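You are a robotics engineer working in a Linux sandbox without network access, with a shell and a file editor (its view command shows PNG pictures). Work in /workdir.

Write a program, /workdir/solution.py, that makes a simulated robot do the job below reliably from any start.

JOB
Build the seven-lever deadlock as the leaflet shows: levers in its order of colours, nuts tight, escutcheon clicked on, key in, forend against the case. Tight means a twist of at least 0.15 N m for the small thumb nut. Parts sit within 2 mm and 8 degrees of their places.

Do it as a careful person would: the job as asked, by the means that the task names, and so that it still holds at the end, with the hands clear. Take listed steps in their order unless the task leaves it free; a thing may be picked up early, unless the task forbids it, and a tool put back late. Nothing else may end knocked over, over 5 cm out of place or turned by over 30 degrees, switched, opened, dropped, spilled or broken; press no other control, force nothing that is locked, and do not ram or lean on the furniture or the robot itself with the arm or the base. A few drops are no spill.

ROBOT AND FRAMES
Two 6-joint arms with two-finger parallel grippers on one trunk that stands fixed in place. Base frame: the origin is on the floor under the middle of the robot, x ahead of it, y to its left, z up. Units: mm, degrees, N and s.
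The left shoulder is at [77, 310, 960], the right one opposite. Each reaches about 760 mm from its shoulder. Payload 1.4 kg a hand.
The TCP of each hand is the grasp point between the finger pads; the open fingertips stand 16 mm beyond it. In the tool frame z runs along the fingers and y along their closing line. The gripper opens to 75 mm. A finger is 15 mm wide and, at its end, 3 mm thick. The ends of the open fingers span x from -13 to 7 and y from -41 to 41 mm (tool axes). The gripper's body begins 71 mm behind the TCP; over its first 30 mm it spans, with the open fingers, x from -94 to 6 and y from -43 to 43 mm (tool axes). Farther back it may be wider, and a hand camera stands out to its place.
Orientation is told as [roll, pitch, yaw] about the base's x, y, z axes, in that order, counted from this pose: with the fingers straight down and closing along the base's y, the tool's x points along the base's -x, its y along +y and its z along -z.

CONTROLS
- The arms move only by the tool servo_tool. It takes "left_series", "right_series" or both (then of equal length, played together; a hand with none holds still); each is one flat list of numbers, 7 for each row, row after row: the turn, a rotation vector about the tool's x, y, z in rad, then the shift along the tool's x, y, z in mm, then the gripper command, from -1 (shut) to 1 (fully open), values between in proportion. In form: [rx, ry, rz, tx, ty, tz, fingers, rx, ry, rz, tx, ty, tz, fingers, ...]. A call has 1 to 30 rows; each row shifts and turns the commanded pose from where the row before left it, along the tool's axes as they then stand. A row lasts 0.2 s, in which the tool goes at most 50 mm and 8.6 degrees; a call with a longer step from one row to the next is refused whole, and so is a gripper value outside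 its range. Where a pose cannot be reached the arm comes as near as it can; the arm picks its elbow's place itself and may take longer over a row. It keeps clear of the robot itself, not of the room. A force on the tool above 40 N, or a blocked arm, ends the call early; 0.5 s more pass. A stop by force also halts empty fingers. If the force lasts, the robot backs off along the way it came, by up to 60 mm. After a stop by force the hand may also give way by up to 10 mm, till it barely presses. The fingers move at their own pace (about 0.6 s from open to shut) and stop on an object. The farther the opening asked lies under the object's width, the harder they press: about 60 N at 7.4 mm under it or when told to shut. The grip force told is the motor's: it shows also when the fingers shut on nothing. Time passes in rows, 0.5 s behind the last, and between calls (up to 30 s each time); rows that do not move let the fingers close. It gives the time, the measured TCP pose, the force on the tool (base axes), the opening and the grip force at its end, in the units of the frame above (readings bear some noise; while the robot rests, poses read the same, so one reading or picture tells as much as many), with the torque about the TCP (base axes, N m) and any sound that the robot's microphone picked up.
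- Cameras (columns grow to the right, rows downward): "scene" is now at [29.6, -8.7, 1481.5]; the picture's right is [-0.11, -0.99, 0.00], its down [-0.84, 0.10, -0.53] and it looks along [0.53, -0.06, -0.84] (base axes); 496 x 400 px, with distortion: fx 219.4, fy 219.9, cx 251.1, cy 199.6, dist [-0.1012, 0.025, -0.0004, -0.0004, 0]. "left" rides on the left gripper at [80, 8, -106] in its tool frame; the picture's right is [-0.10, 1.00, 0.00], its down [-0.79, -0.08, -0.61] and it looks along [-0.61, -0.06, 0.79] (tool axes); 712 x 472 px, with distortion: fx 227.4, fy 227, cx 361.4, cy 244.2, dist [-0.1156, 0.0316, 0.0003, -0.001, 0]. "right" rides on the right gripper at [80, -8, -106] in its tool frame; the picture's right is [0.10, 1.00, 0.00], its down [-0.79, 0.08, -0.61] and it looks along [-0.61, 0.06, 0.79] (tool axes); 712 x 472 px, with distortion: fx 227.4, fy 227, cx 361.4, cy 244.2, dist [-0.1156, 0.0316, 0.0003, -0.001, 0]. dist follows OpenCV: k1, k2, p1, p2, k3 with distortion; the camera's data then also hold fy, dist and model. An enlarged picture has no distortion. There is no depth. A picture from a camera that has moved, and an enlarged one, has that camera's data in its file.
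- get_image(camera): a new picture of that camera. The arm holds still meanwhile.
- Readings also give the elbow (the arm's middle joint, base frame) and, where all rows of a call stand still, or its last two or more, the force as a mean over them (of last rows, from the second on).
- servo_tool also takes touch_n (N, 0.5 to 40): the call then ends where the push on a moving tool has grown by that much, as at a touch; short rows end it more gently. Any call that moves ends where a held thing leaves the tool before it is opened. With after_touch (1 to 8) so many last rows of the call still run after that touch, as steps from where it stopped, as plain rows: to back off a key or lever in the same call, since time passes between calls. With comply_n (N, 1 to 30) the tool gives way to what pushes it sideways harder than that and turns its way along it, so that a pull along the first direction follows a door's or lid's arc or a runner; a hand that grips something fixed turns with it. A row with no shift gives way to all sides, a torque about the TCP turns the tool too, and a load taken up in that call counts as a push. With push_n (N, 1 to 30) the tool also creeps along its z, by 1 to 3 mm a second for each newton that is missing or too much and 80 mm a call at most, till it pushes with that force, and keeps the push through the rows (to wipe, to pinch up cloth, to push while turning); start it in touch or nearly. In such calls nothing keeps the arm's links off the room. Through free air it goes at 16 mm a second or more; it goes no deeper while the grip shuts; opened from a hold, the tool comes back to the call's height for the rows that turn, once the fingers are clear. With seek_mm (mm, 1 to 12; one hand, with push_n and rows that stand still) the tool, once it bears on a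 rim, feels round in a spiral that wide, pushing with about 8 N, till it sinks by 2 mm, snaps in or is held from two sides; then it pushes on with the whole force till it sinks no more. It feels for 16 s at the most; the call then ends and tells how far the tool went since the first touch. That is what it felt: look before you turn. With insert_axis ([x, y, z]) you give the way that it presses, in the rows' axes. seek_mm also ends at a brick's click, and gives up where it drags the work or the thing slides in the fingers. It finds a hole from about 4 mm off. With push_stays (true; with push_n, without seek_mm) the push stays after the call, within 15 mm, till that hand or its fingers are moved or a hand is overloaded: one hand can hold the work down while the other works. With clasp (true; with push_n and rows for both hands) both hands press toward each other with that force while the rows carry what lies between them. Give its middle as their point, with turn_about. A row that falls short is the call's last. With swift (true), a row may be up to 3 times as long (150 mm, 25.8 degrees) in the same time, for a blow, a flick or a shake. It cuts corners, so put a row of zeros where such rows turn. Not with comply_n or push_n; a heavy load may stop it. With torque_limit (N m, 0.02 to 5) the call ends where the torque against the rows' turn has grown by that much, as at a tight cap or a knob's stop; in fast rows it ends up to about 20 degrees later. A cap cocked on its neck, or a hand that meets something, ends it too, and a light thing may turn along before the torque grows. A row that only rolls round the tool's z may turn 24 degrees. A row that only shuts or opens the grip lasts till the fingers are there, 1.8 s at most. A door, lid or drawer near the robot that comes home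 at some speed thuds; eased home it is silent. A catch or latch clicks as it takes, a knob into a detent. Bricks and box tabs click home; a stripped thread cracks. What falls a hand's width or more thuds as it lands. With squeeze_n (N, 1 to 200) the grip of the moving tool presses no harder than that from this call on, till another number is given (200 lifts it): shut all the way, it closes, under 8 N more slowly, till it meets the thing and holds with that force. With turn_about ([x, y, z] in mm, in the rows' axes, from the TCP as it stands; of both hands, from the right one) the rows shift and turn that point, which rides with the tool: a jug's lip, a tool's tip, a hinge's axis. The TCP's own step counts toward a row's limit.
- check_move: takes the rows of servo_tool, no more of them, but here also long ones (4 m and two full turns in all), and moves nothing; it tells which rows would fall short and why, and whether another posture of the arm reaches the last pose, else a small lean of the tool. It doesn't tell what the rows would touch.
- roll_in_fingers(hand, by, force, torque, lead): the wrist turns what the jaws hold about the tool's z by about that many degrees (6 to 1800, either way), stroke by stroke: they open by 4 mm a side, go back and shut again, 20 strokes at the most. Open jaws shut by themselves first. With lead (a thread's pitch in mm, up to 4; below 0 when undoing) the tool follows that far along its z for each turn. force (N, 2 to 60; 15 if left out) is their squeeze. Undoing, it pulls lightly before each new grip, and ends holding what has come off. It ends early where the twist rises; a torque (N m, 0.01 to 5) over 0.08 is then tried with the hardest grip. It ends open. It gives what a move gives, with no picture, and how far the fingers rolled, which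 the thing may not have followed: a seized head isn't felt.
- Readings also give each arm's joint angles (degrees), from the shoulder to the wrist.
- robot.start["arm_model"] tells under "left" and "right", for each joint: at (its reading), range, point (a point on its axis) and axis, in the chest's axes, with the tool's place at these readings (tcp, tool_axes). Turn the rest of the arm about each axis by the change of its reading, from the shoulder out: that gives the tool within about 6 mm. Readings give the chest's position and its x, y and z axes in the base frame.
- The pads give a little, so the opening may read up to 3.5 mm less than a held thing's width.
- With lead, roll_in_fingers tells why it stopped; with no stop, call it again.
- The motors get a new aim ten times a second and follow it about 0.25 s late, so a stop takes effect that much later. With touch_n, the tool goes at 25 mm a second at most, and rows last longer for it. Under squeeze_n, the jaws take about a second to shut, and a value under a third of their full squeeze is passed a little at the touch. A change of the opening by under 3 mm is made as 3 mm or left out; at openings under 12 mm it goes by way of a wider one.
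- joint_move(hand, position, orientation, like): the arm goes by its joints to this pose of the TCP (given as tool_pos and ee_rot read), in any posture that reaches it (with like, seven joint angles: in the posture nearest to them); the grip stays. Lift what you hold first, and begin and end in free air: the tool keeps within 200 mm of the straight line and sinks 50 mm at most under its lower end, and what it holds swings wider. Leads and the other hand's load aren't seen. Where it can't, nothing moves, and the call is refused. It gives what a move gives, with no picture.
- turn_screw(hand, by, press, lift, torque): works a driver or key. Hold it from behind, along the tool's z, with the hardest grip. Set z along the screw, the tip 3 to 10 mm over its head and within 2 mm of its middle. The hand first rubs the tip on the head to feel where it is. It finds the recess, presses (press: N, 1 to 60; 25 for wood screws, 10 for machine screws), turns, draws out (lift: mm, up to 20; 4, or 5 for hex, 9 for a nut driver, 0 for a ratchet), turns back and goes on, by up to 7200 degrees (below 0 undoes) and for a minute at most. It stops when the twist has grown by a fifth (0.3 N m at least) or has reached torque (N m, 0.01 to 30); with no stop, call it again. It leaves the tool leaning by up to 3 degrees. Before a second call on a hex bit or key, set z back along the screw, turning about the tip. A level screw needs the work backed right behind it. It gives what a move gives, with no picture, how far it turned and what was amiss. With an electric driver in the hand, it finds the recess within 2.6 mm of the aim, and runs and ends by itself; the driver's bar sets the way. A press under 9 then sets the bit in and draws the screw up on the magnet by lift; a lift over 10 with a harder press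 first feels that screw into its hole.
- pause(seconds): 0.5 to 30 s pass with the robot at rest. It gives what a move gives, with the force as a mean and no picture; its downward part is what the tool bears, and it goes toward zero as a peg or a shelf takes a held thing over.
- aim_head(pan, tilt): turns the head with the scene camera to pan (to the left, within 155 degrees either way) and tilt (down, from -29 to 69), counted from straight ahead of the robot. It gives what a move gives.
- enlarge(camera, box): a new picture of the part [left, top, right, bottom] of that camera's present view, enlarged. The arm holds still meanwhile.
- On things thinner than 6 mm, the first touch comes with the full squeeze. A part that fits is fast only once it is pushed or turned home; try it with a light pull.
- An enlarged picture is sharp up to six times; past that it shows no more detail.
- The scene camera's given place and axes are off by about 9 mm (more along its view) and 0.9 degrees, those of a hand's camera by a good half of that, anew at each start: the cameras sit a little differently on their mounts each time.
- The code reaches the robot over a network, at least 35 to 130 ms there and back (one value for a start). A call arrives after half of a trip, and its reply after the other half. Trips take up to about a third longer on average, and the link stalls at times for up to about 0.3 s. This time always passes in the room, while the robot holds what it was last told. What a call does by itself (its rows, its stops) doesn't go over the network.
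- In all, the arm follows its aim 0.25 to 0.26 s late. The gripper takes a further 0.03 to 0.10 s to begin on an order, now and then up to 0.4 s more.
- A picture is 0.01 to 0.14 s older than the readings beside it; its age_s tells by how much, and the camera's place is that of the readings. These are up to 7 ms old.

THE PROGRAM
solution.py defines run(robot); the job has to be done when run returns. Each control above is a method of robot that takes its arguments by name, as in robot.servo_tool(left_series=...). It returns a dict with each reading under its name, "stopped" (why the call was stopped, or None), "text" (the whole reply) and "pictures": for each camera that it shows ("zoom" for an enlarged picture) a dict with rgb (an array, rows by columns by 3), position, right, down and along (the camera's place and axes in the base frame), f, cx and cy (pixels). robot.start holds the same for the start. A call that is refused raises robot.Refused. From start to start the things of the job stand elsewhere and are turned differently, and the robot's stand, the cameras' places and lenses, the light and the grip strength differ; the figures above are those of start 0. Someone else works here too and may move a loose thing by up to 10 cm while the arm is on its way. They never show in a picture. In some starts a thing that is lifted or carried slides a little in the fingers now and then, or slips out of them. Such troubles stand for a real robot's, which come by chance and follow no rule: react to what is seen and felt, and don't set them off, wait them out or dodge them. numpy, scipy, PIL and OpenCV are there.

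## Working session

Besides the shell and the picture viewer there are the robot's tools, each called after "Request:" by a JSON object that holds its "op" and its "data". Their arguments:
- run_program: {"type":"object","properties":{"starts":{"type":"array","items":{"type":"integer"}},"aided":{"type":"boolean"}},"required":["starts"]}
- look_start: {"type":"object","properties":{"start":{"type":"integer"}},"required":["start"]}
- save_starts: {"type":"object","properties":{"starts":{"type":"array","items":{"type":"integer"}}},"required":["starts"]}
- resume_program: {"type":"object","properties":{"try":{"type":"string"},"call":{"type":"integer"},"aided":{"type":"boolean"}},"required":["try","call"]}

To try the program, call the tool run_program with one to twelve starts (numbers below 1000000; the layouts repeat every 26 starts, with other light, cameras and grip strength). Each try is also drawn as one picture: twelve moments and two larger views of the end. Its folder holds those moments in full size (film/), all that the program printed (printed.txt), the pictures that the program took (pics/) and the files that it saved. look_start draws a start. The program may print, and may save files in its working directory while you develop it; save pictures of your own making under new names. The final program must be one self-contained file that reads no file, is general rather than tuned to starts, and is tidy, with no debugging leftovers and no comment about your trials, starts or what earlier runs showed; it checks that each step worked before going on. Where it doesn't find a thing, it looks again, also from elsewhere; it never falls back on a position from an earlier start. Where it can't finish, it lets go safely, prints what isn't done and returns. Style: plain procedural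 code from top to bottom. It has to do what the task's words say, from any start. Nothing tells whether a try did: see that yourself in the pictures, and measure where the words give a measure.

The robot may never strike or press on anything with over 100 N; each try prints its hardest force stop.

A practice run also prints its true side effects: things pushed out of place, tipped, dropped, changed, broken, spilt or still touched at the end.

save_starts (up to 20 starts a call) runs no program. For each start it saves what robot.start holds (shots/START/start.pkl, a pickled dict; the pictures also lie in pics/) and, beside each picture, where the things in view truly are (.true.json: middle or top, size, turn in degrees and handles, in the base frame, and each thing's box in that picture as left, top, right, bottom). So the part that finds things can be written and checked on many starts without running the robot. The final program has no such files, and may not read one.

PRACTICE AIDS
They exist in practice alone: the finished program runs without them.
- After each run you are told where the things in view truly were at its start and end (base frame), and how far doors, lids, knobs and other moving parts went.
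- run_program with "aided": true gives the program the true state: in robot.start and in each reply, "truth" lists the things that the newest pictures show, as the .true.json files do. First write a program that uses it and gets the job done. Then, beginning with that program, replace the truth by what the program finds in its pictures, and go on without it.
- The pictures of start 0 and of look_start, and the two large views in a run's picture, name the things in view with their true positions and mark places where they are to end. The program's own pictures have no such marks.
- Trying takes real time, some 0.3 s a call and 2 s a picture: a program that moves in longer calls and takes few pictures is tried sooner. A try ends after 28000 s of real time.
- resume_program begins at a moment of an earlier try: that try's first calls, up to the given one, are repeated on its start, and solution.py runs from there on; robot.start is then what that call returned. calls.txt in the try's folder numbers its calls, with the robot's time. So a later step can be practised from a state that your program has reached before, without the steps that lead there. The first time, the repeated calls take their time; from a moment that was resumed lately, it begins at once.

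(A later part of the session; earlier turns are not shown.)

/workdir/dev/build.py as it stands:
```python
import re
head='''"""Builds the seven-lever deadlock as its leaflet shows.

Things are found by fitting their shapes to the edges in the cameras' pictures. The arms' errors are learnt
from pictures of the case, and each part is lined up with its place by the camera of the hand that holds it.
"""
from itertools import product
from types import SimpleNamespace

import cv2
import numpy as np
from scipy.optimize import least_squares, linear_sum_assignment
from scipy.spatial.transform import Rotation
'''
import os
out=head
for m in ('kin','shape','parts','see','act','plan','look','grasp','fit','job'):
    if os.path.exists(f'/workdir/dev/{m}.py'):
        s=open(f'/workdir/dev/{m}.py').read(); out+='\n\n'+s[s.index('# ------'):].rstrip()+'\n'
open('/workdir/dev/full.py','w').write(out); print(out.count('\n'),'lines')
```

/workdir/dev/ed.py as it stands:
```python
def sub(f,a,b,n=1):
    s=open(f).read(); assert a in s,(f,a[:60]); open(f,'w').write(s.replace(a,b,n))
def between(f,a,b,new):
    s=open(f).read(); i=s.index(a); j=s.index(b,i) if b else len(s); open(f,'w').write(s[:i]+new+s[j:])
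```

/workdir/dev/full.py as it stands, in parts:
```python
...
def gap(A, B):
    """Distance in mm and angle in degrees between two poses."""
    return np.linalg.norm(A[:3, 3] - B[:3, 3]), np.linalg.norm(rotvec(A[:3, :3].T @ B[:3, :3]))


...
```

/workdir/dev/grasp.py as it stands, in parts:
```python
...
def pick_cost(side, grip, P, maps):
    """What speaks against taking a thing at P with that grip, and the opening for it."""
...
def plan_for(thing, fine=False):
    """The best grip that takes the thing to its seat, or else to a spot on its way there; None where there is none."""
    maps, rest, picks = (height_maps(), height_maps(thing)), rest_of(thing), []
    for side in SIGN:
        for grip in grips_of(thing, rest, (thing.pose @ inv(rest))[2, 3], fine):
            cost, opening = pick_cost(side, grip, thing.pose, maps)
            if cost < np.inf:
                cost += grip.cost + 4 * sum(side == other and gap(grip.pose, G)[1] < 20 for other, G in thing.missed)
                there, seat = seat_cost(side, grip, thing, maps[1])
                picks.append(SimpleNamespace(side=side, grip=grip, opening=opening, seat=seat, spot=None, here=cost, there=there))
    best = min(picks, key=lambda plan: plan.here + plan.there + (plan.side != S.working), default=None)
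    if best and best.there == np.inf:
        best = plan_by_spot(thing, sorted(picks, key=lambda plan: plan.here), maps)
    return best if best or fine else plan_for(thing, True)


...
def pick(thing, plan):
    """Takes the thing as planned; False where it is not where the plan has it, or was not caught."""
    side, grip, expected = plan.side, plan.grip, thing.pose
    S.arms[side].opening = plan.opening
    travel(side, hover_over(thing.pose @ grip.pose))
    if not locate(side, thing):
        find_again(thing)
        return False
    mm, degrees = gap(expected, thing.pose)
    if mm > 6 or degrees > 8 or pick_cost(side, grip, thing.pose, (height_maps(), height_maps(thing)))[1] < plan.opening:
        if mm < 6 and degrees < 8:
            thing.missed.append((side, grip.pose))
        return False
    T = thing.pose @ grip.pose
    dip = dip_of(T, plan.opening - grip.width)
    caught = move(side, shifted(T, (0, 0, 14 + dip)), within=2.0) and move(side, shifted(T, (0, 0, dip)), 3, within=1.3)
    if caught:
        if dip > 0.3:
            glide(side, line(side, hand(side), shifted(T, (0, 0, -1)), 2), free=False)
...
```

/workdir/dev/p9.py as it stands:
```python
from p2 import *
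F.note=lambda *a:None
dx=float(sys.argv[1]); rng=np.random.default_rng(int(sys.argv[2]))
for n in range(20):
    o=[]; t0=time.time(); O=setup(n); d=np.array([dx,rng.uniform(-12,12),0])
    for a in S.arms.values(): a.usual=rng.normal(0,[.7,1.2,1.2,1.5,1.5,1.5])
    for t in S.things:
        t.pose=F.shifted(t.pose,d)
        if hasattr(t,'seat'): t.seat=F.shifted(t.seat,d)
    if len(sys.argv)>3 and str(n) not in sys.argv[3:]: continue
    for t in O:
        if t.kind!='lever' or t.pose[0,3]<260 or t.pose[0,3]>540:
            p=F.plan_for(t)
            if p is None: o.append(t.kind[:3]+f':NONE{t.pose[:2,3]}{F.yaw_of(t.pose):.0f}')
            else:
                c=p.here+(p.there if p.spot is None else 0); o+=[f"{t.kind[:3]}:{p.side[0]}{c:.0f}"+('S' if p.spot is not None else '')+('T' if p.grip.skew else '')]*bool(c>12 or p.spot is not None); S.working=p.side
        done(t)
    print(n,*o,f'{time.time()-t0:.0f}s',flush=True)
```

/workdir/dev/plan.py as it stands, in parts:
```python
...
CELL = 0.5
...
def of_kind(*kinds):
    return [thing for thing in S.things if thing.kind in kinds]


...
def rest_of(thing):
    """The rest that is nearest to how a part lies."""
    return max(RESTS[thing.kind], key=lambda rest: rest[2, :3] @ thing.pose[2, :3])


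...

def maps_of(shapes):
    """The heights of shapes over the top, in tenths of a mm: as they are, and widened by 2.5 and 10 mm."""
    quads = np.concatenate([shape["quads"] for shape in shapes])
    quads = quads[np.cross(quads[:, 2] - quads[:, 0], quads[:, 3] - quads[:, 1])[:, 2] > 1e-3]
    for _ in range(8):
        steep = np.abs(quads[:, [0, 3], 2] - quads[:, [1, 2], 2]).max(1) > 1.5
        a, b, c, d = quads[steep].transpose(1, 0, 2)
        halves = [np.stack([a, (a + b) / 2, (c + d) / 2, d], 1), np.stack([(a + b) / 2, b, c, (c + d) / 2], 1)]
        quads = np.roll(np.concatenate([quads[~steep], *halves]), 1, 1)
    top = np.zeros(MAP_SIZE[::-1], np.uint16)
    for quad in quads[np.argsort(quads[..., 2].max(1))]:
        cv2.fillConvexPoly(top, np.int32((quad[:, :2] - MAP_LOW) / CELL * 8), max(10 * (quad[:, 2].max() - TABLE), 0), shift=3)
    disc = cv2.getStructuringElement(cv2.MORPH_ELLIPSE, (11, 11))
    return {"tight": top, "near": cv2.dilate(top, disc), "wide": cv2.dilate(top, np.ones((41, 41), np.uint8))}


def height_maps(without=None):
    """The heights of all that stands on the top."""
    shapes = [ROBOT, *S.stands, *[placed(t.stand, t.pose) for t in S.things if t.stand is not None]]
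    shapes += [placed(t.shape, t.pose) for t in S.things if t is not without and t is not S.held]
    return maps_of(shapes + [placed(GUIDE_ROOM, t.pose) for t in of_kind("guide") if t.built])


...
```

```bash
cd /workdir/dev; cat > e.py <<'E'
from ed import *
sub('plan.py','''def maps_of(shapes):
    """The heights of shapes over the top, in tenths of a mm: as they are, and widened by 2.5 and 10 mm."""''','''def maps_of(shapes, wide=10):
    """The heights of shapes over the top, in tenths of a mm: as they are, widened by 2.5 mm, and widened by wide."""''')
sub('plan.py','''np.ones((41, 41), np.uint8))}''','''np.ones((int(2 * wide / CELL) + 1,) * 2, np.uint8))}''')
sub('plan.py','''def height_maps(without=None):''','''def height_maps(without=None, wide=10):''')
sub('plan.py','''for t in of_kind("guide") if t.built])''','''for t in of_kind("guide") if t.built], wide)''')
sub('grasp.py','''    maps, rest, picks = (height_maps(), height_maps(thing)), rest_of(thing), []
''','''    wide, rest, picks = 5 if fine else 10, rest_of(thing), []
    maps = [height_maps(without, wide) for without in (None, thing)]
''')
sub('grasp.py','''seat=seat, spot=None, here=cost, there=there))''','''seat=seat, spot=None, here=cost, there=there, wide=wide))''')
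sub('grasp.py','''    mm, degrees = gap(expected, thing.pose)
    if mm > 6 or degrees > 8 or pick_cost(side, grip, thing.pose, (height_maps(), height_maps(thing)))[1] < plan.opening:''','''    mm, degrees = gap(expected, thing.pose)
    maps = [height_maps(without, plan.wide) for without in (None, thing)]
    if mm > 6 or degrees > 8 or pick_cost(side, grip, thing.pose, maps)[1] < plan.opening:''')
E
python3 e.py; python3 build.py; python3 p9.py -14 1 2; python3 p9.py -18 1 2;  python3 p9.py -10 3 2; cp stub.py ../solution.py; cat stub.py
```

```text
2399 lines
2 sli:l3S lev:l4S 13s
2 sli:l9S lev:l0S lev:l4S 17s
2 sli:r16 lev:l4S 13s
import sys; sys.path.insert(0,'/workdir/dev')
from harness import *
run=guard(F.run)
```

Request:
{"op": "run_program", "data": {"starts": [26,29,30,35,41,43,44,45,80,39,31,33], "aided": true}}

```text
start 26: the program ran to its end; ended at 1658 s after 703 calls; force stops 0; side effects: none; picture: runs/057_start26/film.png
truly, at the start (base frame, mm): deadlock slide middle [428.0, -296.0, 751.0], turned 108.0 degrees; key guide middle [450.0, -3.0, 751.0], turned -79.0 degrees; deadlock lever middle [428.0, 257.0, 759.0], turned -160.0 degrees; deadlock lever middle [596.0, 258.0, 759.0], turned 164.0 degrees; deadlock lever middle [391.0, 367.0, 759.0], turned -161.0 degrees; deadlock lever middle [571.0, 145.0, 759.0], turned 169.0 degrees; deadlock lever middle [446.0, 202.0, 759.0], turned -165.0 degrees; deadlock lever middle [409.0, 312.0, 759.0], turned -161.0 degrees; deadlock lever middle [583.0, 202.0, 759.0], turned 169.0 degrees; deadlock cover middle [416.0, -130.0, 760.0], turned -98.0 degrees; deadlock key middle [674.0, -136.0, 781.0], turned -68.0 degrees; deadlock forend middle [721.0, -309.0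, 763.0], turned -73.0 degrees; small thumb nut middle [556.0, -249.0, 745.0], turned 98.0 degrees; small thumb nut middle [597.0, -337.0, 745.0], turned 122.0 degrees; keyhole escutcheon middle [504.0, -191.0, 746.0], turned 160.0 degrees; latch plate middle [435.0, -661.0, 760.0], turned 3.0 degrees
truly, at the end (base frame, mm): deadlock slide middle [545.0, -19.0, 776.0], turned -90.0 degrees; key guide middle [520.0, -1.0, 776.0], turned -90.0 degrees; deadlock lever middle [545.0, 4.0, 770.0], turned -90.0 degrees; deadlock lever middle [545.0, 4.0, 783.0], turned -90.0 degrees; deadlock lever middle [545.0, 4.0, 775.0], turned -90.0 degrees; deadlock lever middle [545.0, 4.0, 778.0], turned -90.0 degrees; deadlock lever middle [545.0, 4.0, 780.0], turned -90.0 degrees; deadlock lever middle [546.0, 4.0, 773.0], turned -88.0 degrees; deadlock lever middle [545.0, 4.0, 786.0], turned -90.0 degrees; deadlock cover middle [535.0, -5.0, 790.0], turned -90.0 degrees; deadlock key middle [674.0, -136.0, 781.0], turned -68.0 degrees; deadlock forend middle [721.0, -309.0, 763.0], turned -73.0 degrees; small thumb nut middle [519.0, -41.0, 798.0], turned 100.0 degrees; small thumb nut middle [518.0, 34.0, 798.0], turned 129.0 degrees; keyhole escutcheon middle [520.0, -1.0, 794.0], turned -91.0 degrees; latch plate middle [435.0, -661.0, 760.0], turned 3.0 degrees
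Stopped: the right arm is stopped on its way. Not done: key, forend.

start 29: the program ran to its end; ended at 250 s after 111 calls; force stops 0; side effects: none; picture: runs/057_start29/film.png
truly, at the start (base frame, mm): deadlock slide middle [252.0, -254.0, 751.0], turned -143.0 degrees; key guide middle [512.0, -21.0, 751.0], turned 20.0 degrees; deadlock lever middle [219.0, 117.0, 759.0], turned 163.0 degrees; deadlock lever middle [459.0, 173.0, 759.0], turned -164.0 degrees; deadlock lever middle [257.0, 226.0, 759.0], turned 162.0 degrees; deadlock lever middle [496.0, 63.0, 759.0], turned -159.0 degrees; deadlock lever middle [200.0, 62.0, 759.0], turned 158.0 degrees; deadlock lever middle [238.0, 171.0, 759.0], turned 162.0 degrees; deadlock lever middle [478.0, 118.0, 759.0], turned -159.0 degrees; deadlock cover middle [270.0, -60.0, 760.0], turned -102.0 degrees; deadlock key middle [517.0, -208.0, 781.0], turned -73.0 degrees; deadlock forend middle [511.0, -364.0, 763.0], turned -69.0 degrees; small thumb nut middle [393.0, -309.0, 745.0], turned 62.0 degrees; small thumb nut middle [256.0, -362.0, 745.0], turned 96.0 degrees; keyhole escutcheon middle [380.0, -225.0, 746.0], turned 31.0 degrees; cover rest middle [270.0, -60.0, 749.0], turned -102.0 degrees
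truly, at the end (base frame, mm): deadlock slide middle [252.0, -254.0, 751.0], turned -143.0 degrees; key guide middle [512.0, -21.0, 751.0], turned 20.0 degrees; deadlock lever middle [219.0, 117.0, 759.0], turned 163.0 degrees; deadlock lever middle [459.0, 173.0, 759.0], turned -164.0 degrees; deadlock lever middle [257.0, 226.0, 759.0], turned 162.0 degrees; deadlock lever middle [496.0, 63.0, 759.0], turned -159.0 degrees; deadlock lever middle [200.0, 62.0, 759.0], turned 158.0 degrees; deadlock lever middle [238.0, 171.0, 759.0], turned 162.0 degrees; deadlock lever middle [478.0, 118.0, 759.0], turned -159.0 degrees; deadlock cover middle [270.0, -60.0, 760.0], turned -102.0 degrees; deadlock key middle [517.0, -208.0, 781.0], turned -73.0 degrees; deadlock forend middle [511.0, -364.0, 763.0], turned -69.0 degrees; small thumb nut middle [393.0, -309.0, 745.0], turned 62.0 degrees; small thumb nut middle [256.0, -362.0, 745.0], turned 96.0 degrees; keyhole escutcheon middle [380.0, -225.0, 746.0], turned 31.0 degrees; latch plate middle [285.0, -661.0, 760.0], turned 3.0 degrees
Stopped: the lever is nowhere to be seen. Not done: the whole job.

start 30: the program ran to its end; ended at 1758 s after 733 calls; force stops 0; side effects: none; picture: runs/057_start30/film.png
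truly, at the start (base frame, mm): deadlock slide middle [294.0, 26.0, 751.0], turned 102.0 degrees; key guide middle [452.0, -313.0, 751.0], turned 174.0 degrees; deadlock lever middle [365.0, 241.0, 759.0], turned 179.0 degrees; deadlock lever middle [513.0, 305.0, 759.0], turned -177.0 degrees; deadlock lever middle [371.0, 357.0, 759.0], turned 178.0 degrees; deadlock lever middle [526.0, 190.0, 759.0], turned -172.0 degrees; deadlock lever middle [362.0, 183.0, 759.0], turned 174.0 degrees; deadlock lever middle [368.0, 299.0, 759.0], turned 178.0 degrees; deadlock lever middle [520.0, 247.0, 759.0], turned -172.0 degrees; deadlock cover middle [344.0, -174.0, 760.0], turned -121.0 degrees; deadlock key middle [538.0, -81.0, 781.0], turned -104.0 degrees; deadlock forend middle [547.0, -292.0, 763.0], turned -98.0 degrees; small thumb nut middle [262.0, -148.0, 745.0], turned -124.0 degrees; small thumb nut middle [476.0, -383.0, 745.0], turned -64.0 degrees; keyhole escutcheon middle [373.0, -308.0, 746.0], turned -67.0 degrees; long lever rest middle [367.0, 270.0, 749.0], turned -93.0 degrees
truly, at the end (base frame, mm): deadlock slide middle [445.0, -19.0, 776.0], turned -90.0 degrees; key guide middle [420.0, -1.0, 776.0], turned -90.0 degrees; deadlock lever middle [445.0, 4.0, 770.0], turned -90.0 degrees; deadlock lever middle [445.0, 4.0, 783.0], turned -90.0 degrees; deadlock lever middle [445.0, 4.0, 775.0], turned -90.0 degrees; deadlock lever middle [445.0, 4.0, 786.0], turned -91.0 degrees; deadlock lever middle [445.0, 4.0, 780.0], turned -90.0 degrees; deadlock lever middle [445.0, 4.0, 773.0], turned -90.0 degrees; deadlock lever middle [445.0, 4.0, 778.0], turned -90.0 degrees; deadlock cover middle [435.0, -5.0, 790.0], turned -90.0 degrees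; deadlock key middle [424.0, -1.0, 800.0], turned -90.0 degrees; deadlock forend middle [434.0, -57.0, 774.0], turned -90.0 degrees; small thumb nut middle [419.0, -41.0, 798.0], turned 123.0 degrees; small thumb nut middle [418.0, 34.0, 798.0], turned 161.0 degrees; keyhole escutcheon middle [420.0, -1.0, 794.0], turned -89.0 degrees; latch plate middle [335.0, -661.0, 760.0], turned 3.0 degrees
The deadlock is built.

start 35: the program ran to its end; ended at 1756 s after 717 calls; force stops 0; side effects: none; picture: runs/057_start35/film.png
truly, at the start (base frame, mm): deadlock slide middle [319.0, -170.0, 751.0], turned -66.0 degrees; key guide middle [523.0, -289.0, 751.0], turned -171.0 degrees; deadlock lever middle [366.0, 157.0, 759.0], turned -153.0 degrees; deadlock lever middle [519.0, 290.0, 759.0], turned 174.0 degrees; deadlock lever middle [318.0, 263.0, 759.0], turned -154.0 degrees; deadlock lever middle [514.0, 174.0, 759.0], turned 179.0 degrees; deadlock lever middle [390.0, 104.0, 759.0], turned -158.0 degrees; deadlock lever middle [342.0, 210.0, 759.0], turned -154.0 degrees; deadlock lever middle [517.0, 232.0, 759.0], turned 179.0 degrees; deadlock cover middle [437.0, -159.0, 760.0], turned -103.0 degrees; deadlock key middle [567.0, -145.0, 781.0], turned -116.0 degrees; deadlock forend middle [528.0, -374.0, 763.0], turned -70.0 degrees; small thumb nut middle [300.0, -310.0, 745.0], turned -30.0 degrees; small thumb nut middle [413.0, -416.0, 745.0], turned 143.0 degrees; keyhole escutcheon middle [601.0, -262.0, 746.0], turned 58.0 degrees; long lever rest middle [354.0, 183.0, 749.0], turned -65.0 degrees
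truly, at the end (base frame, mm): deadlock slide middle [495.0, -19.0, 776.0], turned -91.0 degrees; key guide middle [470.0, -1.0, 776.0], turned -90.0 degrees; deadlock lever middle [496.0, 4.0, 770.0], turned -88.0 degrees; deadlock lever middle [495.0, 4.0, 783.0], turned -90.0 degrees; deadlock lever middle [496.0, 4.0, 775.0], turned -88.0 degrees; deadlock lever middle [495.0, 4.0, 786.0], turned -91.0 degrees; deadlock lever middle [495.0, 4.0, 780.0], turned -91.0 degrees; deadlock lever middle [496.0, 4.0, 773.0], turned -88.0 degrees; deadlock lever middle [495.0, 4.0, 778.0], turned -90.0 degrees; deadlock cover middle [486.0, -6.0, 790.0], turned -90.0 degrees; deadlock key middle [474.0, -2.0, 800.0], turned -90.0 degrees; deadlock forend middle [485.0, -57.0, 775.0], turned -90.0 degrees; small thumb nut middle [469.0, -41.0, 798.0], turned -130.0 degrees; small thumb nut middle [468.0, 34.0, 798.0], turned -33.0 degrees; keyhole escutcheon middle [471.0, -2.0, 794.0], turned -90.0 degrees; latch plate middle [385.0, -661.0, 760.0], turned 3.0 degrees
The deadlock is built.

start 41: the program ran to its end; ended at 1629 s after 645 calls; force stops 0; side effects: none; picture: runs/057_start41/film.png
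truly, at the start (base frame, mm): deadlock slide middle [495.0, 160.0, 751.0], turned 1.0 degrees; key guide middle [328.0, -59.0, 751.0], turned 154.0 degrees; deadlock lever middle [353.0, 240.0, 759.0], turned -164.0 degrees; deadlock lever middle [500.0, 346.0, 759.0], turned 166.0 degrees; deadlock lever middle [324.0, 353.0, 759.0], turned -165.0 degrees; deadlock lever middle [478.0, 232.0, 759.0], turned 171.0 degrees; deadlock lever middle [367.0, 184.0, 759.0], turned -169.0 degrees; deadlock lever middle [339.0, 297.0, 759.0], turned -165.0 degrees; deadlock lever middle [489.0, 289.0, 759.0], turned 171.0 degrees; deadlock cover middle [412.0, -126.0, 760.0], turned -88.0 degrees; deadlock key middle [572.0, -113.0, 781.0], turned -58.0 degrees; deadlock forend middle [704.0, -266.0, 763.0], turned -52.0 degrees; small thumb nut middle [283.0, -138.0, 745.0], turned -82.0 degrees; small thumb nut middle [468.0, -317.0, 745.0], turned 39.0 degrees; keyhole escutcheon middle [490.0, -141.0, 746.0], turned 120.0 degrees; latch plate middle [385.0, -611.0, 760.0], turned 3.0 degrees
truly, at the end (base frame, mm): deadlock slide middle [495.0, 31.0, 776.0], turned -90.0 degrees; key guide middle [470.0, 49.0, 776.0], turned -90.0 degrees; deadlock lever middle [495.0, 54.0, 770.0], turned -90.0 degrees; deadlock lever middle [495.0, 54.0, 783.0], turned -90.0 degrees; deadlock lever middle [496.0, 54.0, 775.0], turned -88.0 degrees; deadlock lever middle [495.0, 54.0, 778.0], turned -90.0 degrees; deadlock lever middle [495.0, 54.0, 780.0], turned -91.0 degrees; deadlock lever middle [495.0, 54.0, 773.0], turned -90.0 degrees; deadlock lever middle [495.0, 54.0, 786.0], turned -90.0 degrees; deadlock cover middle [485.0, 45.0, 790.0], turned -90.0 degrees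; deadlock key middle [474.0, 49.0, 800.0], turned -90.0 degrees; deadlock forend middle [484.0, -7.0, 774.0], turned -90.0 degrees; small thumb nut middle [469.0, 9.0, 798.0], turned -22.0 degrees; small thumb nut middle [468.0, 84.0, 798.0], turned 87.0 degrees; keyhole escutcheon middle [470.0, 49.0, 794.0], turned -90.0 degrees; latch plate middle [385.0, -611.0, 760.0], turned 3.0 degrees
The deadlock is built.

start 43: the program ran to its end; ended at 30 s after 38 calls; force stops 0; side effects: none; picture: runs/057_start43/film.png
truly, at the start (base frame, mm): deadlock slide middle [279.0, -132.0, 751.0], turned -105.0 degrees; key guide middle [599.0, -339.0, 751.0], turned -63.0 degrees; deadlock lever middle [403.0, 146.0, 759.0], turned 174.0 degrees; deadlock lever middle [520.0, 232.0, 759.0], turned 169.0 degrees; deadlock lever middle [419.0, 261.0, 759.0], turned 173.0 degrees; deadlock lever middle [505.0, 117.0, 759.0], turned 175.0 degrees; deadlock lever middle [395.0, 89.0, 759.0], turned 169.0 degrees; deadlock lever middle [411.0, 204.0, 759.0], turned 173.0 degrees; deadlock lever middle [513.0, 174.0, 759.0], turned 175.0 degrees; deadlock cover middle [457.0, -216.0, 760.0], turned -80.0 degrees; deadlock key middle [575.0, -166.0, 781.0], turned -74.0 degrees; deadlock forend middle [615.0, -417.0, 763.0], turned -53.0 degrees; small thumb nut middle [444.0, -386.0, 745.0], turned -165.0 degrees; small thumb nut middle [514.0, -425.0, 745.0], turned 90.0 degrees; keyhole escutcheon middle [559.0, -251.0, 746.0], turned -86.0 degrees; latch plate middle [385.0, -711.0, 760.0], turned 3.0 degrees
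truly, at the end (base frame, mm): deadlock slide middle [279.0, -132.0, 751.0], turned -105.0 degrees; key guide middle [599.0, -339.0, 751.0], turned -63.0 degrees; deadlock lever middle [403.0, 146.0, 759.0], turned 174.0 degrees; deadlock lever middle [520.0, 232.0, 759.0], turned 169.0 degrees; deadlock lever middle [419.0, 261.0, 759.0], turned 173.0 degrees; deadlock lever middle [505.0, 117.0, 759.0], turned 175.0 degrees; deadlock lever middle [395.0, 89.0, 759.0], turned 169.0 degrees; deadlock lever middle [411.0, 204.0, 759.0], turned 173.0 degrees; deadlock lever middle [513.0, 174.0, 759.0], turned 175.0 degrees; deadlock cover middle [457.0, -216.0, 760.0], turned -80.0 degrees; deadlock key middle [575.0, -166.0, 781.0], turned -74.0 degrees; deadlock forend middle [615.0, -417.0, 763.0], turned -53.0 degrees; small thumb nut middle [444.0, -386.0, 745.0], turned -165.0 degrees; small thumb nut middle [514.0, -425.0, 745.0], turned 90.0 degrees; keyhole escutcheon middle [559.0, -251.0, 746.0], turned -86.0 degrees; latch plate middle [385.0, -711.0, 760.0], turned 3.0 degrees
Stopped: the left hand's camera does not show the fingers. Not done: the whole job.

start 44: the program ran to its end; ended at 1863 s after 747 calls; force stops 0; side effects: none; picture: runs/057_start44/film.png
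truly, at the start (base frame, mm): deadlock slide middle [387.0, -156.0, 751.0], turned 19.0 degrees; key guide middle [491.0, -382.0, 751.0], turned -80.0 degrees; deadlock lever middle [430.0, 162.0, 759.0], turned -177.0 degrees; deadlock lever middle [550.0, 142.0, 759.0], turned -171.0 degrees; deadlock lever middle [427.0, 278.0, 759.0], turned -178.0 degrees; deadlock lever middle [575.0, 28.0, 759.0], turned -166.0 degrees; deadlock lever middle [431.0, 104.0, 759.0], turned 178.0 degrees; deadlock lever middle [428.0, 220.0, 759.0], turned -178.0 degrees; deadlock lever middle [562.0, 85.0, 759.0], turned -166.0 degrees; deadlock cover middle [540.0, -279.0, 760.0], turned -84.0 degrees; deadlock key middle [646.0, -206.0, 781.0], turned -61.0 degrees; deadlock forend middle [668.0, -434.0, 763.0], turned -102.0 degrees; small thumb nut middle [431.0, -382.0, 745.0], turned -173.0 degrees; small thumb nut middle [531.0, -423.0, 745.0], turned -159.0 degrees; keyhole escutcheon middle [690.0, -354.0, 746.0], turned -101.0 degrees; cover rest middle [540.0, -279.0, 749.0], turned -84.0 degrees
truly, at the end (base frame, mm): deadlock slide middle [545.0, -119.0, 776.0], turned -90.0 degrees; key guide middle [520.0, -101.0, 776.0], turned -89.0 degrees; deadlock lever middle [545.0, -96.0, 770.0], turned -91.0 degrees; deadlock lever middle [545.0, -96.0, 783.0], turned -91.0 degrees; deadlock lever middle [544.0, -96.0, 775.0], turned -91.0 degrees; deadlock lever middle [544.0, -96.0, 778.0], turned -91.0 degrees; deadlock lever middle [545.0, -96.0, 780.0], turned -91.0 degrees; deadlock lever middle [545.0, -96.0, 773.0], turned -91.0 degrees; deadlock lever middle [545.0, -96.0, 786.0], turned -91.0 degrees; deadlock cover middle [535.0, -105.0, 790.0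], turned -90.0 degrees; deadlock key middle [524.0, -101.0, 800.0], turned -90.0 degrees; deadlock forend middle [534.0, -157.0, 774.0], turned -90.0 degrees; small thumb nut middle [518.0, -66.0, 798.0], turned -46.0 degrees; small thumb nut middle [519.0, -141.0, 798.0], turned -127.0 degrees; keyhole escutcheon middle [520.0, -101.0, 794.0], turned -89.0 degrees; long lever rest middle [429.0, 191.0, 749.0], turned -89.0 degrees
The deadlock is built.

start 45: the program ran to its end; ended at 1690 s after 698 calls; force stops 0; side effects: none; picture: runs/057_start45/film.png
truly, at the start (base frame, mm): deadlock slide middle [651.0, -93.0, 751.0], turned -178.0 degrees; key guide middle [405.0, -66.0, 751.0], turned -180.0 degrees; deadlock lever middle [417.0, 167.0, 759.0], turned -157.0 degrees; deadlock lever middle [560.0, 249.0, 759.0], turned -161.0 degrees; deadlock lever middle [375.0, 275.0, 759.0], turned -158.0 degrees; deadlock lever middle [604.0, 141.0, 759.0], turned -156.0 degrees; deadlock lever middle [438.0, 113.0, 759.0], turned -162.0 degrees; deadlock lever middle [396.0, 221.0, 759.0], turned -158.0 degrees; deadlock lever middle [582.0, 195.0, 759.0], turned -156.0 degrees; deadlock cover middle [507.0, -119.0, 760.0], turned -88.0 degrees; deadlock key middle [660.0, -185.0, 781.0], turned -68.0 degrees; deadlock forend middle [723.0, -335.0, 763.0], turned -64.0 degrees; small thumb nut middle [423.0, -221.0, 745.0], turned -51.0 degrees; small thumb nut middle [472.0, -238.0, 745.0], turned -44.0 degrees; keyhole escutcheon middle [584.0, -239.0, 746.0], turned 116.0 degrees; latch plate middle [435.0, -661.0, 760.0], turned 3.0 degrees
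truly, at the end (base frame, mm): deadlock slide middle [545.0, -19.0, 776.0], turned -90.0 degrees; key guide middle [520.0, -1.0, 776.0], turned -90.0 degrees; deadlock lever middle [546.0, 4.0, 770.0], turned -89.0 degrees; deadlock lever middle [545.0, 4.0, 783.0], turned -91.0 degrees; deadlock lever middle [546.0, 4.0, 775.0], turned -89.0 degrees; deadlock lever middle [546.0, 4.0, 778.0], turned -89.0 degrees; deadlock lever middle [546.0, 4.0, 780.0], turned -89.0 degrees; deadlock lever middle [546.0, 4.0, 773.0], turned -89.0 degrees; deadlock lever middle [545.0, 4.0, 786.0], turned -91.0 degrees; deadlock cover middle [535.0, -5.0, 790.0], turned -90.0 degrees; deadlock key middle [523.0, -1.0, 800.0], turned -90.0 degrees; deadlock forend middle [535.0, -57.0, 774.0], turned -90.0 degrees; small thumb nut middle [519.0, -41.0, 798.0], turned -41.0 degrees; small thumb nut middle [518.0, 34.0, 798.0], turned 61.0 degrees; keyhole escutcheon middle [520.0, -1.0, 794.0], turned -90.0 degrees; latch plate middle [435.0, -661.0, 760.0], turned 3.0 degrees
The deadlock is built.

start 80: the program ran to its end; ended at 1835 s after 726 calls; force stops 0; side effects: none; picture: runs/057_start80/film.png
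truly, at the start (base frame, mm): deadlock slide middle [236.0, 73.0, 751.0], turned 13.0 degrees; key guide middle [347.0, -235.0, 751.0], turned 137.0 degrees; deadlock lever middle [267.0, 305.0, 759.0], turned -153.0 degrees; deadlock lever middle [421.0, 308.0, 759.0], turned 174.0 degrees; deadlock lever middle [217.0, 410.0, 759.0], turned -153.0 degrees; deadlock lever middle [415.0, 192.0, 759.0], turned 179.0 degrees; deadlock lever middle [292.0, 253.0, 759.0], turned -158.0 degrees; deadlock lever middle [242.0, 357.0, 759.0], turned -154.0 degrees; deadlock lever middle [418.0, 250.0, 759.0], turned 179.0 degrees; deadlock cover middle [373.0, -76.0, 760.0], turned -117.0 degrees; deadlock key middle [521.0, -131.0, 781.0], turned -72.0 degrees; deadlock forend middle [527.0, -318.0, 763.0], turned -80.0 degrees; small thumb nut middle [197.0, -199.0, 745.0], turned 19.0 degrees; small thumb nut middle [438.0, -309.0, 745.0], turned 43.0 degrees; keyhole escutcheon middle [281.0, -250.0, 746.0], turned 85.0 degrees; cover rest middle [373.0, -76.0, 749.0], turned -117.0 degrees
truly, at the end (base frame, mm): deadlock slide middle [395.0, 31.0, 776.0], turned -90.0 degrees; key guide middle [370.0, 49.0, 776.0], turned -90.0 degrees; deadlock lever middle [396.0, 54.0, 770.0], turned -88.0 degrees; deadlock lever middle [395.0, 54.0, 783.0], turned -90.0 degrees; deadlock lever middle [395.0, 54.0, 775.0], turned -90.0 degrees; deadlock lever middle [395.0, 54.0, 786.0], turned -90.0 degrees; deadlock lever middle [395.0, 54.0, 780.0], turned -90.0 degrees; deadlock lever middle [395.0, 54.0, 773.0], turned -90.0 degrees; deadlock lever middle [395.0, 54.0, 778.0], turned -90.0 degrees; deadlock cover middle [385.0, 45.0, 790.0], turned -90.0 degrees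; deadlock key middle [374.0, 49.0, 800.0], turned -90.0 degrees; deadlock forend middle [385.0, -7.0, 774.0], turned -90.0 degrees; small thumb nut middle [369.0, 9.0, 798.0], turned -74.0 degrees; small thumb nut middle [368.0, 84.0, 798.0], turned -11.0 degrees; keyhole escutcheon middle [370.0, 49.0, 794.0], turned -90.0 degrees; latch plate middle [285.0, -611.0, 760.0], turned 3.0 degrees
The deadlock is built.

start 39: the program ran to its end; ended at 1589 s after 640 calls; force stops 0; side effects: none; picture: runs/057_start39/film.png
truly, at the start (base frame, mm): deadlock slide middle [325.0, -180.0, 751.0], turned 2.0 degrees; key guide middle [501.0, -45.0, 751.0], turned 162.0 degrees; deadlock lever middle [349.0, 211.0, 759.0], turned 179.0 degrees; deadlock lever middle [464.0, 364.0, 759.0], turned 176.0 degrees; deadlock lever middle [356.0, 327.0, 759.0], turned 178.0 degrees; deadlock lever middle [461.0, 248.0, 759.0], turned -179.0 degrees; deadlock lever middle [345.0, 153.0, 759.0], turned 174.0 degrees; deadlock lever middle [352.0, 269.0, 759.0], turned 178.0 degrees; deadlock lever middle [462.0, 306.0, 759.0], turned -179.0 degrees; deadlock cover middle [345.0, -63.0, 760.0], turned -92.0 degrees; deadlock forend middle [698.0, -250.0, 763.0], turned -126.0 degrees; small thumb nut middle [421.0, -257.0, 745.0], turned 45.0 degrees; small thumb nut middle [534.0, -431.0, 745.0], turned 79.0 degrees; keyhole escutcheon middle [568.0, -233.0, 746.0], turned 176.0 degrees; long lever rest middle [350.0, 240.0, 749.0], turned -93.0 degrees; latch plate middle [385.0, -611.0, 760.0], turned 3.0 degrees
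truly, at the end (base frame, mm): deadlock slide middle [495.0, 31.0, 776.0], turned -90.0 degrees; key guide middle [470.0, 49.0, 776.0], turned -90.0 degrees; deadlock lever middle [496.0, 54.0, 770.0], turned -87.0 degrees; deadlock lever middle [495.0, 54.0, 783.0], turned -89.0 degrees; deadlock lever middle [495.0, 54.0, 775.0], turned -89.0 degrees; deadlock lever middle [496.0, 54.0, 778.0], turned -88.0 degrees; deadlock lever middle [495.0, 54.0, 780.0], turned -88.0 degrees; deadlock lever middle [496.0, 54.0, 773.0], turned -87.0 degrees; deadlock lever middle [494.0, 54.0, 786.0], turned -91.0 degrees; deadlock cover middle [485.0, 45.0, 790.0], turned -90.0 degrees; deadlock key middle [474.0, 49.0, 800.0], turned -90.0 degrees; deadlock forend middle [485.0, -7.0, 774.0], turned -90.0 degrees; small thumb nut middle [469.0, 9.0, 798.0], turned -42.0 degrees; small thumb nut middle [468.0, 84.0, 798.0], turned 128.0 degrees; keyhole escutcheon middle [470.0, 49.0, 794.0], turned -90.0 degrees; latch plate middle [385.0, -611.0, 760.0], turned 3.0 degrees
The deadlock is built.

start 31: the program ran to its end; ended at 1897 s after 769 calls; force stops 0; side effects: none; picture: runs/057_start31/film.png
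truly, at the start (base frame, mm): deadlock slide middle [385.0, -352.0, 751.0], turned 12.0 degrees; key guide middle [311.0, 86.0, 751.0], turned 134.0 degrees; deadlock lever middle [318.0, 354.0, 759.0], turned 166.0 degrees; deadlock lever middle [500.0, 363.0, 759.0], turned 175.0 degrees; deadlock lever middle [350.0, 466.0, 759.0], turned 165.0 degrees; deadlock lever middle [496.0, 247.0, 759.0], turned 180.0 degrees; deadlock lever middle [301.0, 299.0, 759.0], turned 161.0 degrees; deadlock lever middle [334.0, 410.0, 759.0], turned 165.0 degrees; deadlock lever middle [498.0, 305.0, 759.0], turned 180.0 degrees; deadlock cover middle [343.0, -68.0, 760.0], turned -67.0 degrees; deadlock key middle [529.0, -42.0, 781.0], turned -58.0 degrees; deadlock forend middle [668.0, -199.0, 763.0], turned -80.0 degrees; small thumb nut middle [228.0, -173.0, 745.0], turned 20.0 degrees; small thumb nut middle [522.0, -254.0, 745.0], turned -120.0 degrees; keyhole escutcheon middle [401.0, -196.0, 746.0], turned -95.0 degrees; cover rest middle [343.0, -68.0, 749.0], turned -67.0 degrees
truly, at the end (base frame, mm): deadlock slide middle [445.0, 81.0, 776.0], turned -90.0 degrees; key guide middle [420.0, 99.0, 776.0], turned -90.0 degrees; deadlock lever middle [445.0, 104.0, 770.0], turned -90.0 degrees; deadlock lever middle [445.0, 104.0, 783.0], turned -90.0 degrees; deadlock lever middle [445.0, 104.0, 775.0], turned -90.0 degrees; deadlock lever middle [445.0, 104.0, 778.0], turned -90.0 degrees; deadlock lever middle [445.0, 104.0, 780.0], turned -90.0 degrees; deadlock lever middle [444.0, 104.0, 773.0], turned -92.0 degrees; deadlock lever middle [445.0, 104.0, 786.0], turned -90.0 degrees; deadlock cover middle [435.0, 95.0, 790.0], turned -90.0 degrees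; deadlock key middle [424.0, 99.0, 800.0], turned -90.0 degrees; deadlock forend middle [435.0, 43.0, 774.0], turned -90.0 degrees; small thumb nut middle [419.0, 59.0, 798.0], turned 8.0 degrees; small thumb nut middle [418.0, 134.0, 798.0], turned -97.0 degrees; keyhole escutcheon middle [420.0, 99.0, 794.0], turned -92.0 degrees; long lever rest middle [326.0, 382.0, 749.0], turned -106.0 degrees
The deadlock is built.

start 33: the program ran to its end; ended at 1642 s after 640 calls; force stops 0; side effects: none; picture: runs/057_start33/film.png
truly, at the start (base frame, mm): deadlock slide middle [266.0, -10.0, 751.0], turned 110.0 degrees; key guide middle [240.0, -375.0, 751.0], turned 112.0 degrees; deadlock lever middle [306.0, 253.0, 759.0], turned -171.0 degrees; deadlock lever middle [414.0, 186.0, 759.0], turned -156.0 degrees; deadlock lever middle [292.0, 368.0, 759.0], turned -172.0 degrees; deadlock lever middle [466.0, 82.0, 759.0], turned -151.0 degrees; deadlock lever middle [314.0, 195.0, 759.0], turned -176.0 degrees; deadlock lever middle [299.0, 310.0, 759.0], turned -172.0 degrees; deadlock lever middle [440.0, 134.0, 759.0], turned -151.0 degrees; deadlock cover middle [452.0, -110.0, 760.0], turned -63.0 degrees; deadlock key middle [474.0, -254.0, 781.0], turned -98.0 degrees; deadlock forend middle [600.0, -300.0, 763.0], turned -114.0 degrees; small thumb nut middle [317.0, -330.0, 745.0], turned -15.0 degrees; small thumb nut middle [391.0, -389.0, 745.0], turned 3.0 degrees; keyhole escutcheon middle [311.0, -185.0, 746.0], turned 106.0 degrees; long lever rest middle [303.0, 282.0, 749.0], turned -83.0 degrees
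truly, at the end (base frame, mm): deadlock slide middle [395.0, -19.0, 776.0], turned -90.0 degrees; key guide middle [370.0, -1.0, 776.0], turned -90.0 degrees; deadlock lever middle [395.0, 4.0, 770.0], turned -90.0 degrees; deadlock lever middle [395.0, 4.0, 773.0], turned -90.0 degrees; deadlock lever middle [395.0, 4.0, 775.0], turned -90.0 degrees; deadlock lever middle [395.0, 4.0, 786.0], turned -90.0 degrees; deadlock lever middle [395.0, 4.0, 780.0], turned -90.0 degrees; deadlock lever middle [395.0, 4.0, 783.0], turned -90.0 degrees; deadlock lever middle [395.0, 4.0, 778.0], turned -90.0 degrees; deadlock cover middle [385.0, -5.0, 790.0], turned -90.0 degrees; deadlock key middle [373.0, -2.0, 800.0], turned -89.0 degrees; deadlock forend middle [385.0, -57.0, 775.0], turned -90.0 degrees; small thumb nut middle [368.0, 34.0, 798.0], turned -68.0 degrees; small thumb nut middle [369.0, -41.0, 798.0], turned -87.0 degrees; keyhole escutcheon middle [370.0, -1.0, 794.0], turned -90.0 degrees; latch plate middle [285.0, -661.0, 760.0], turned 3.0 degrees
The deadlock is built.
```

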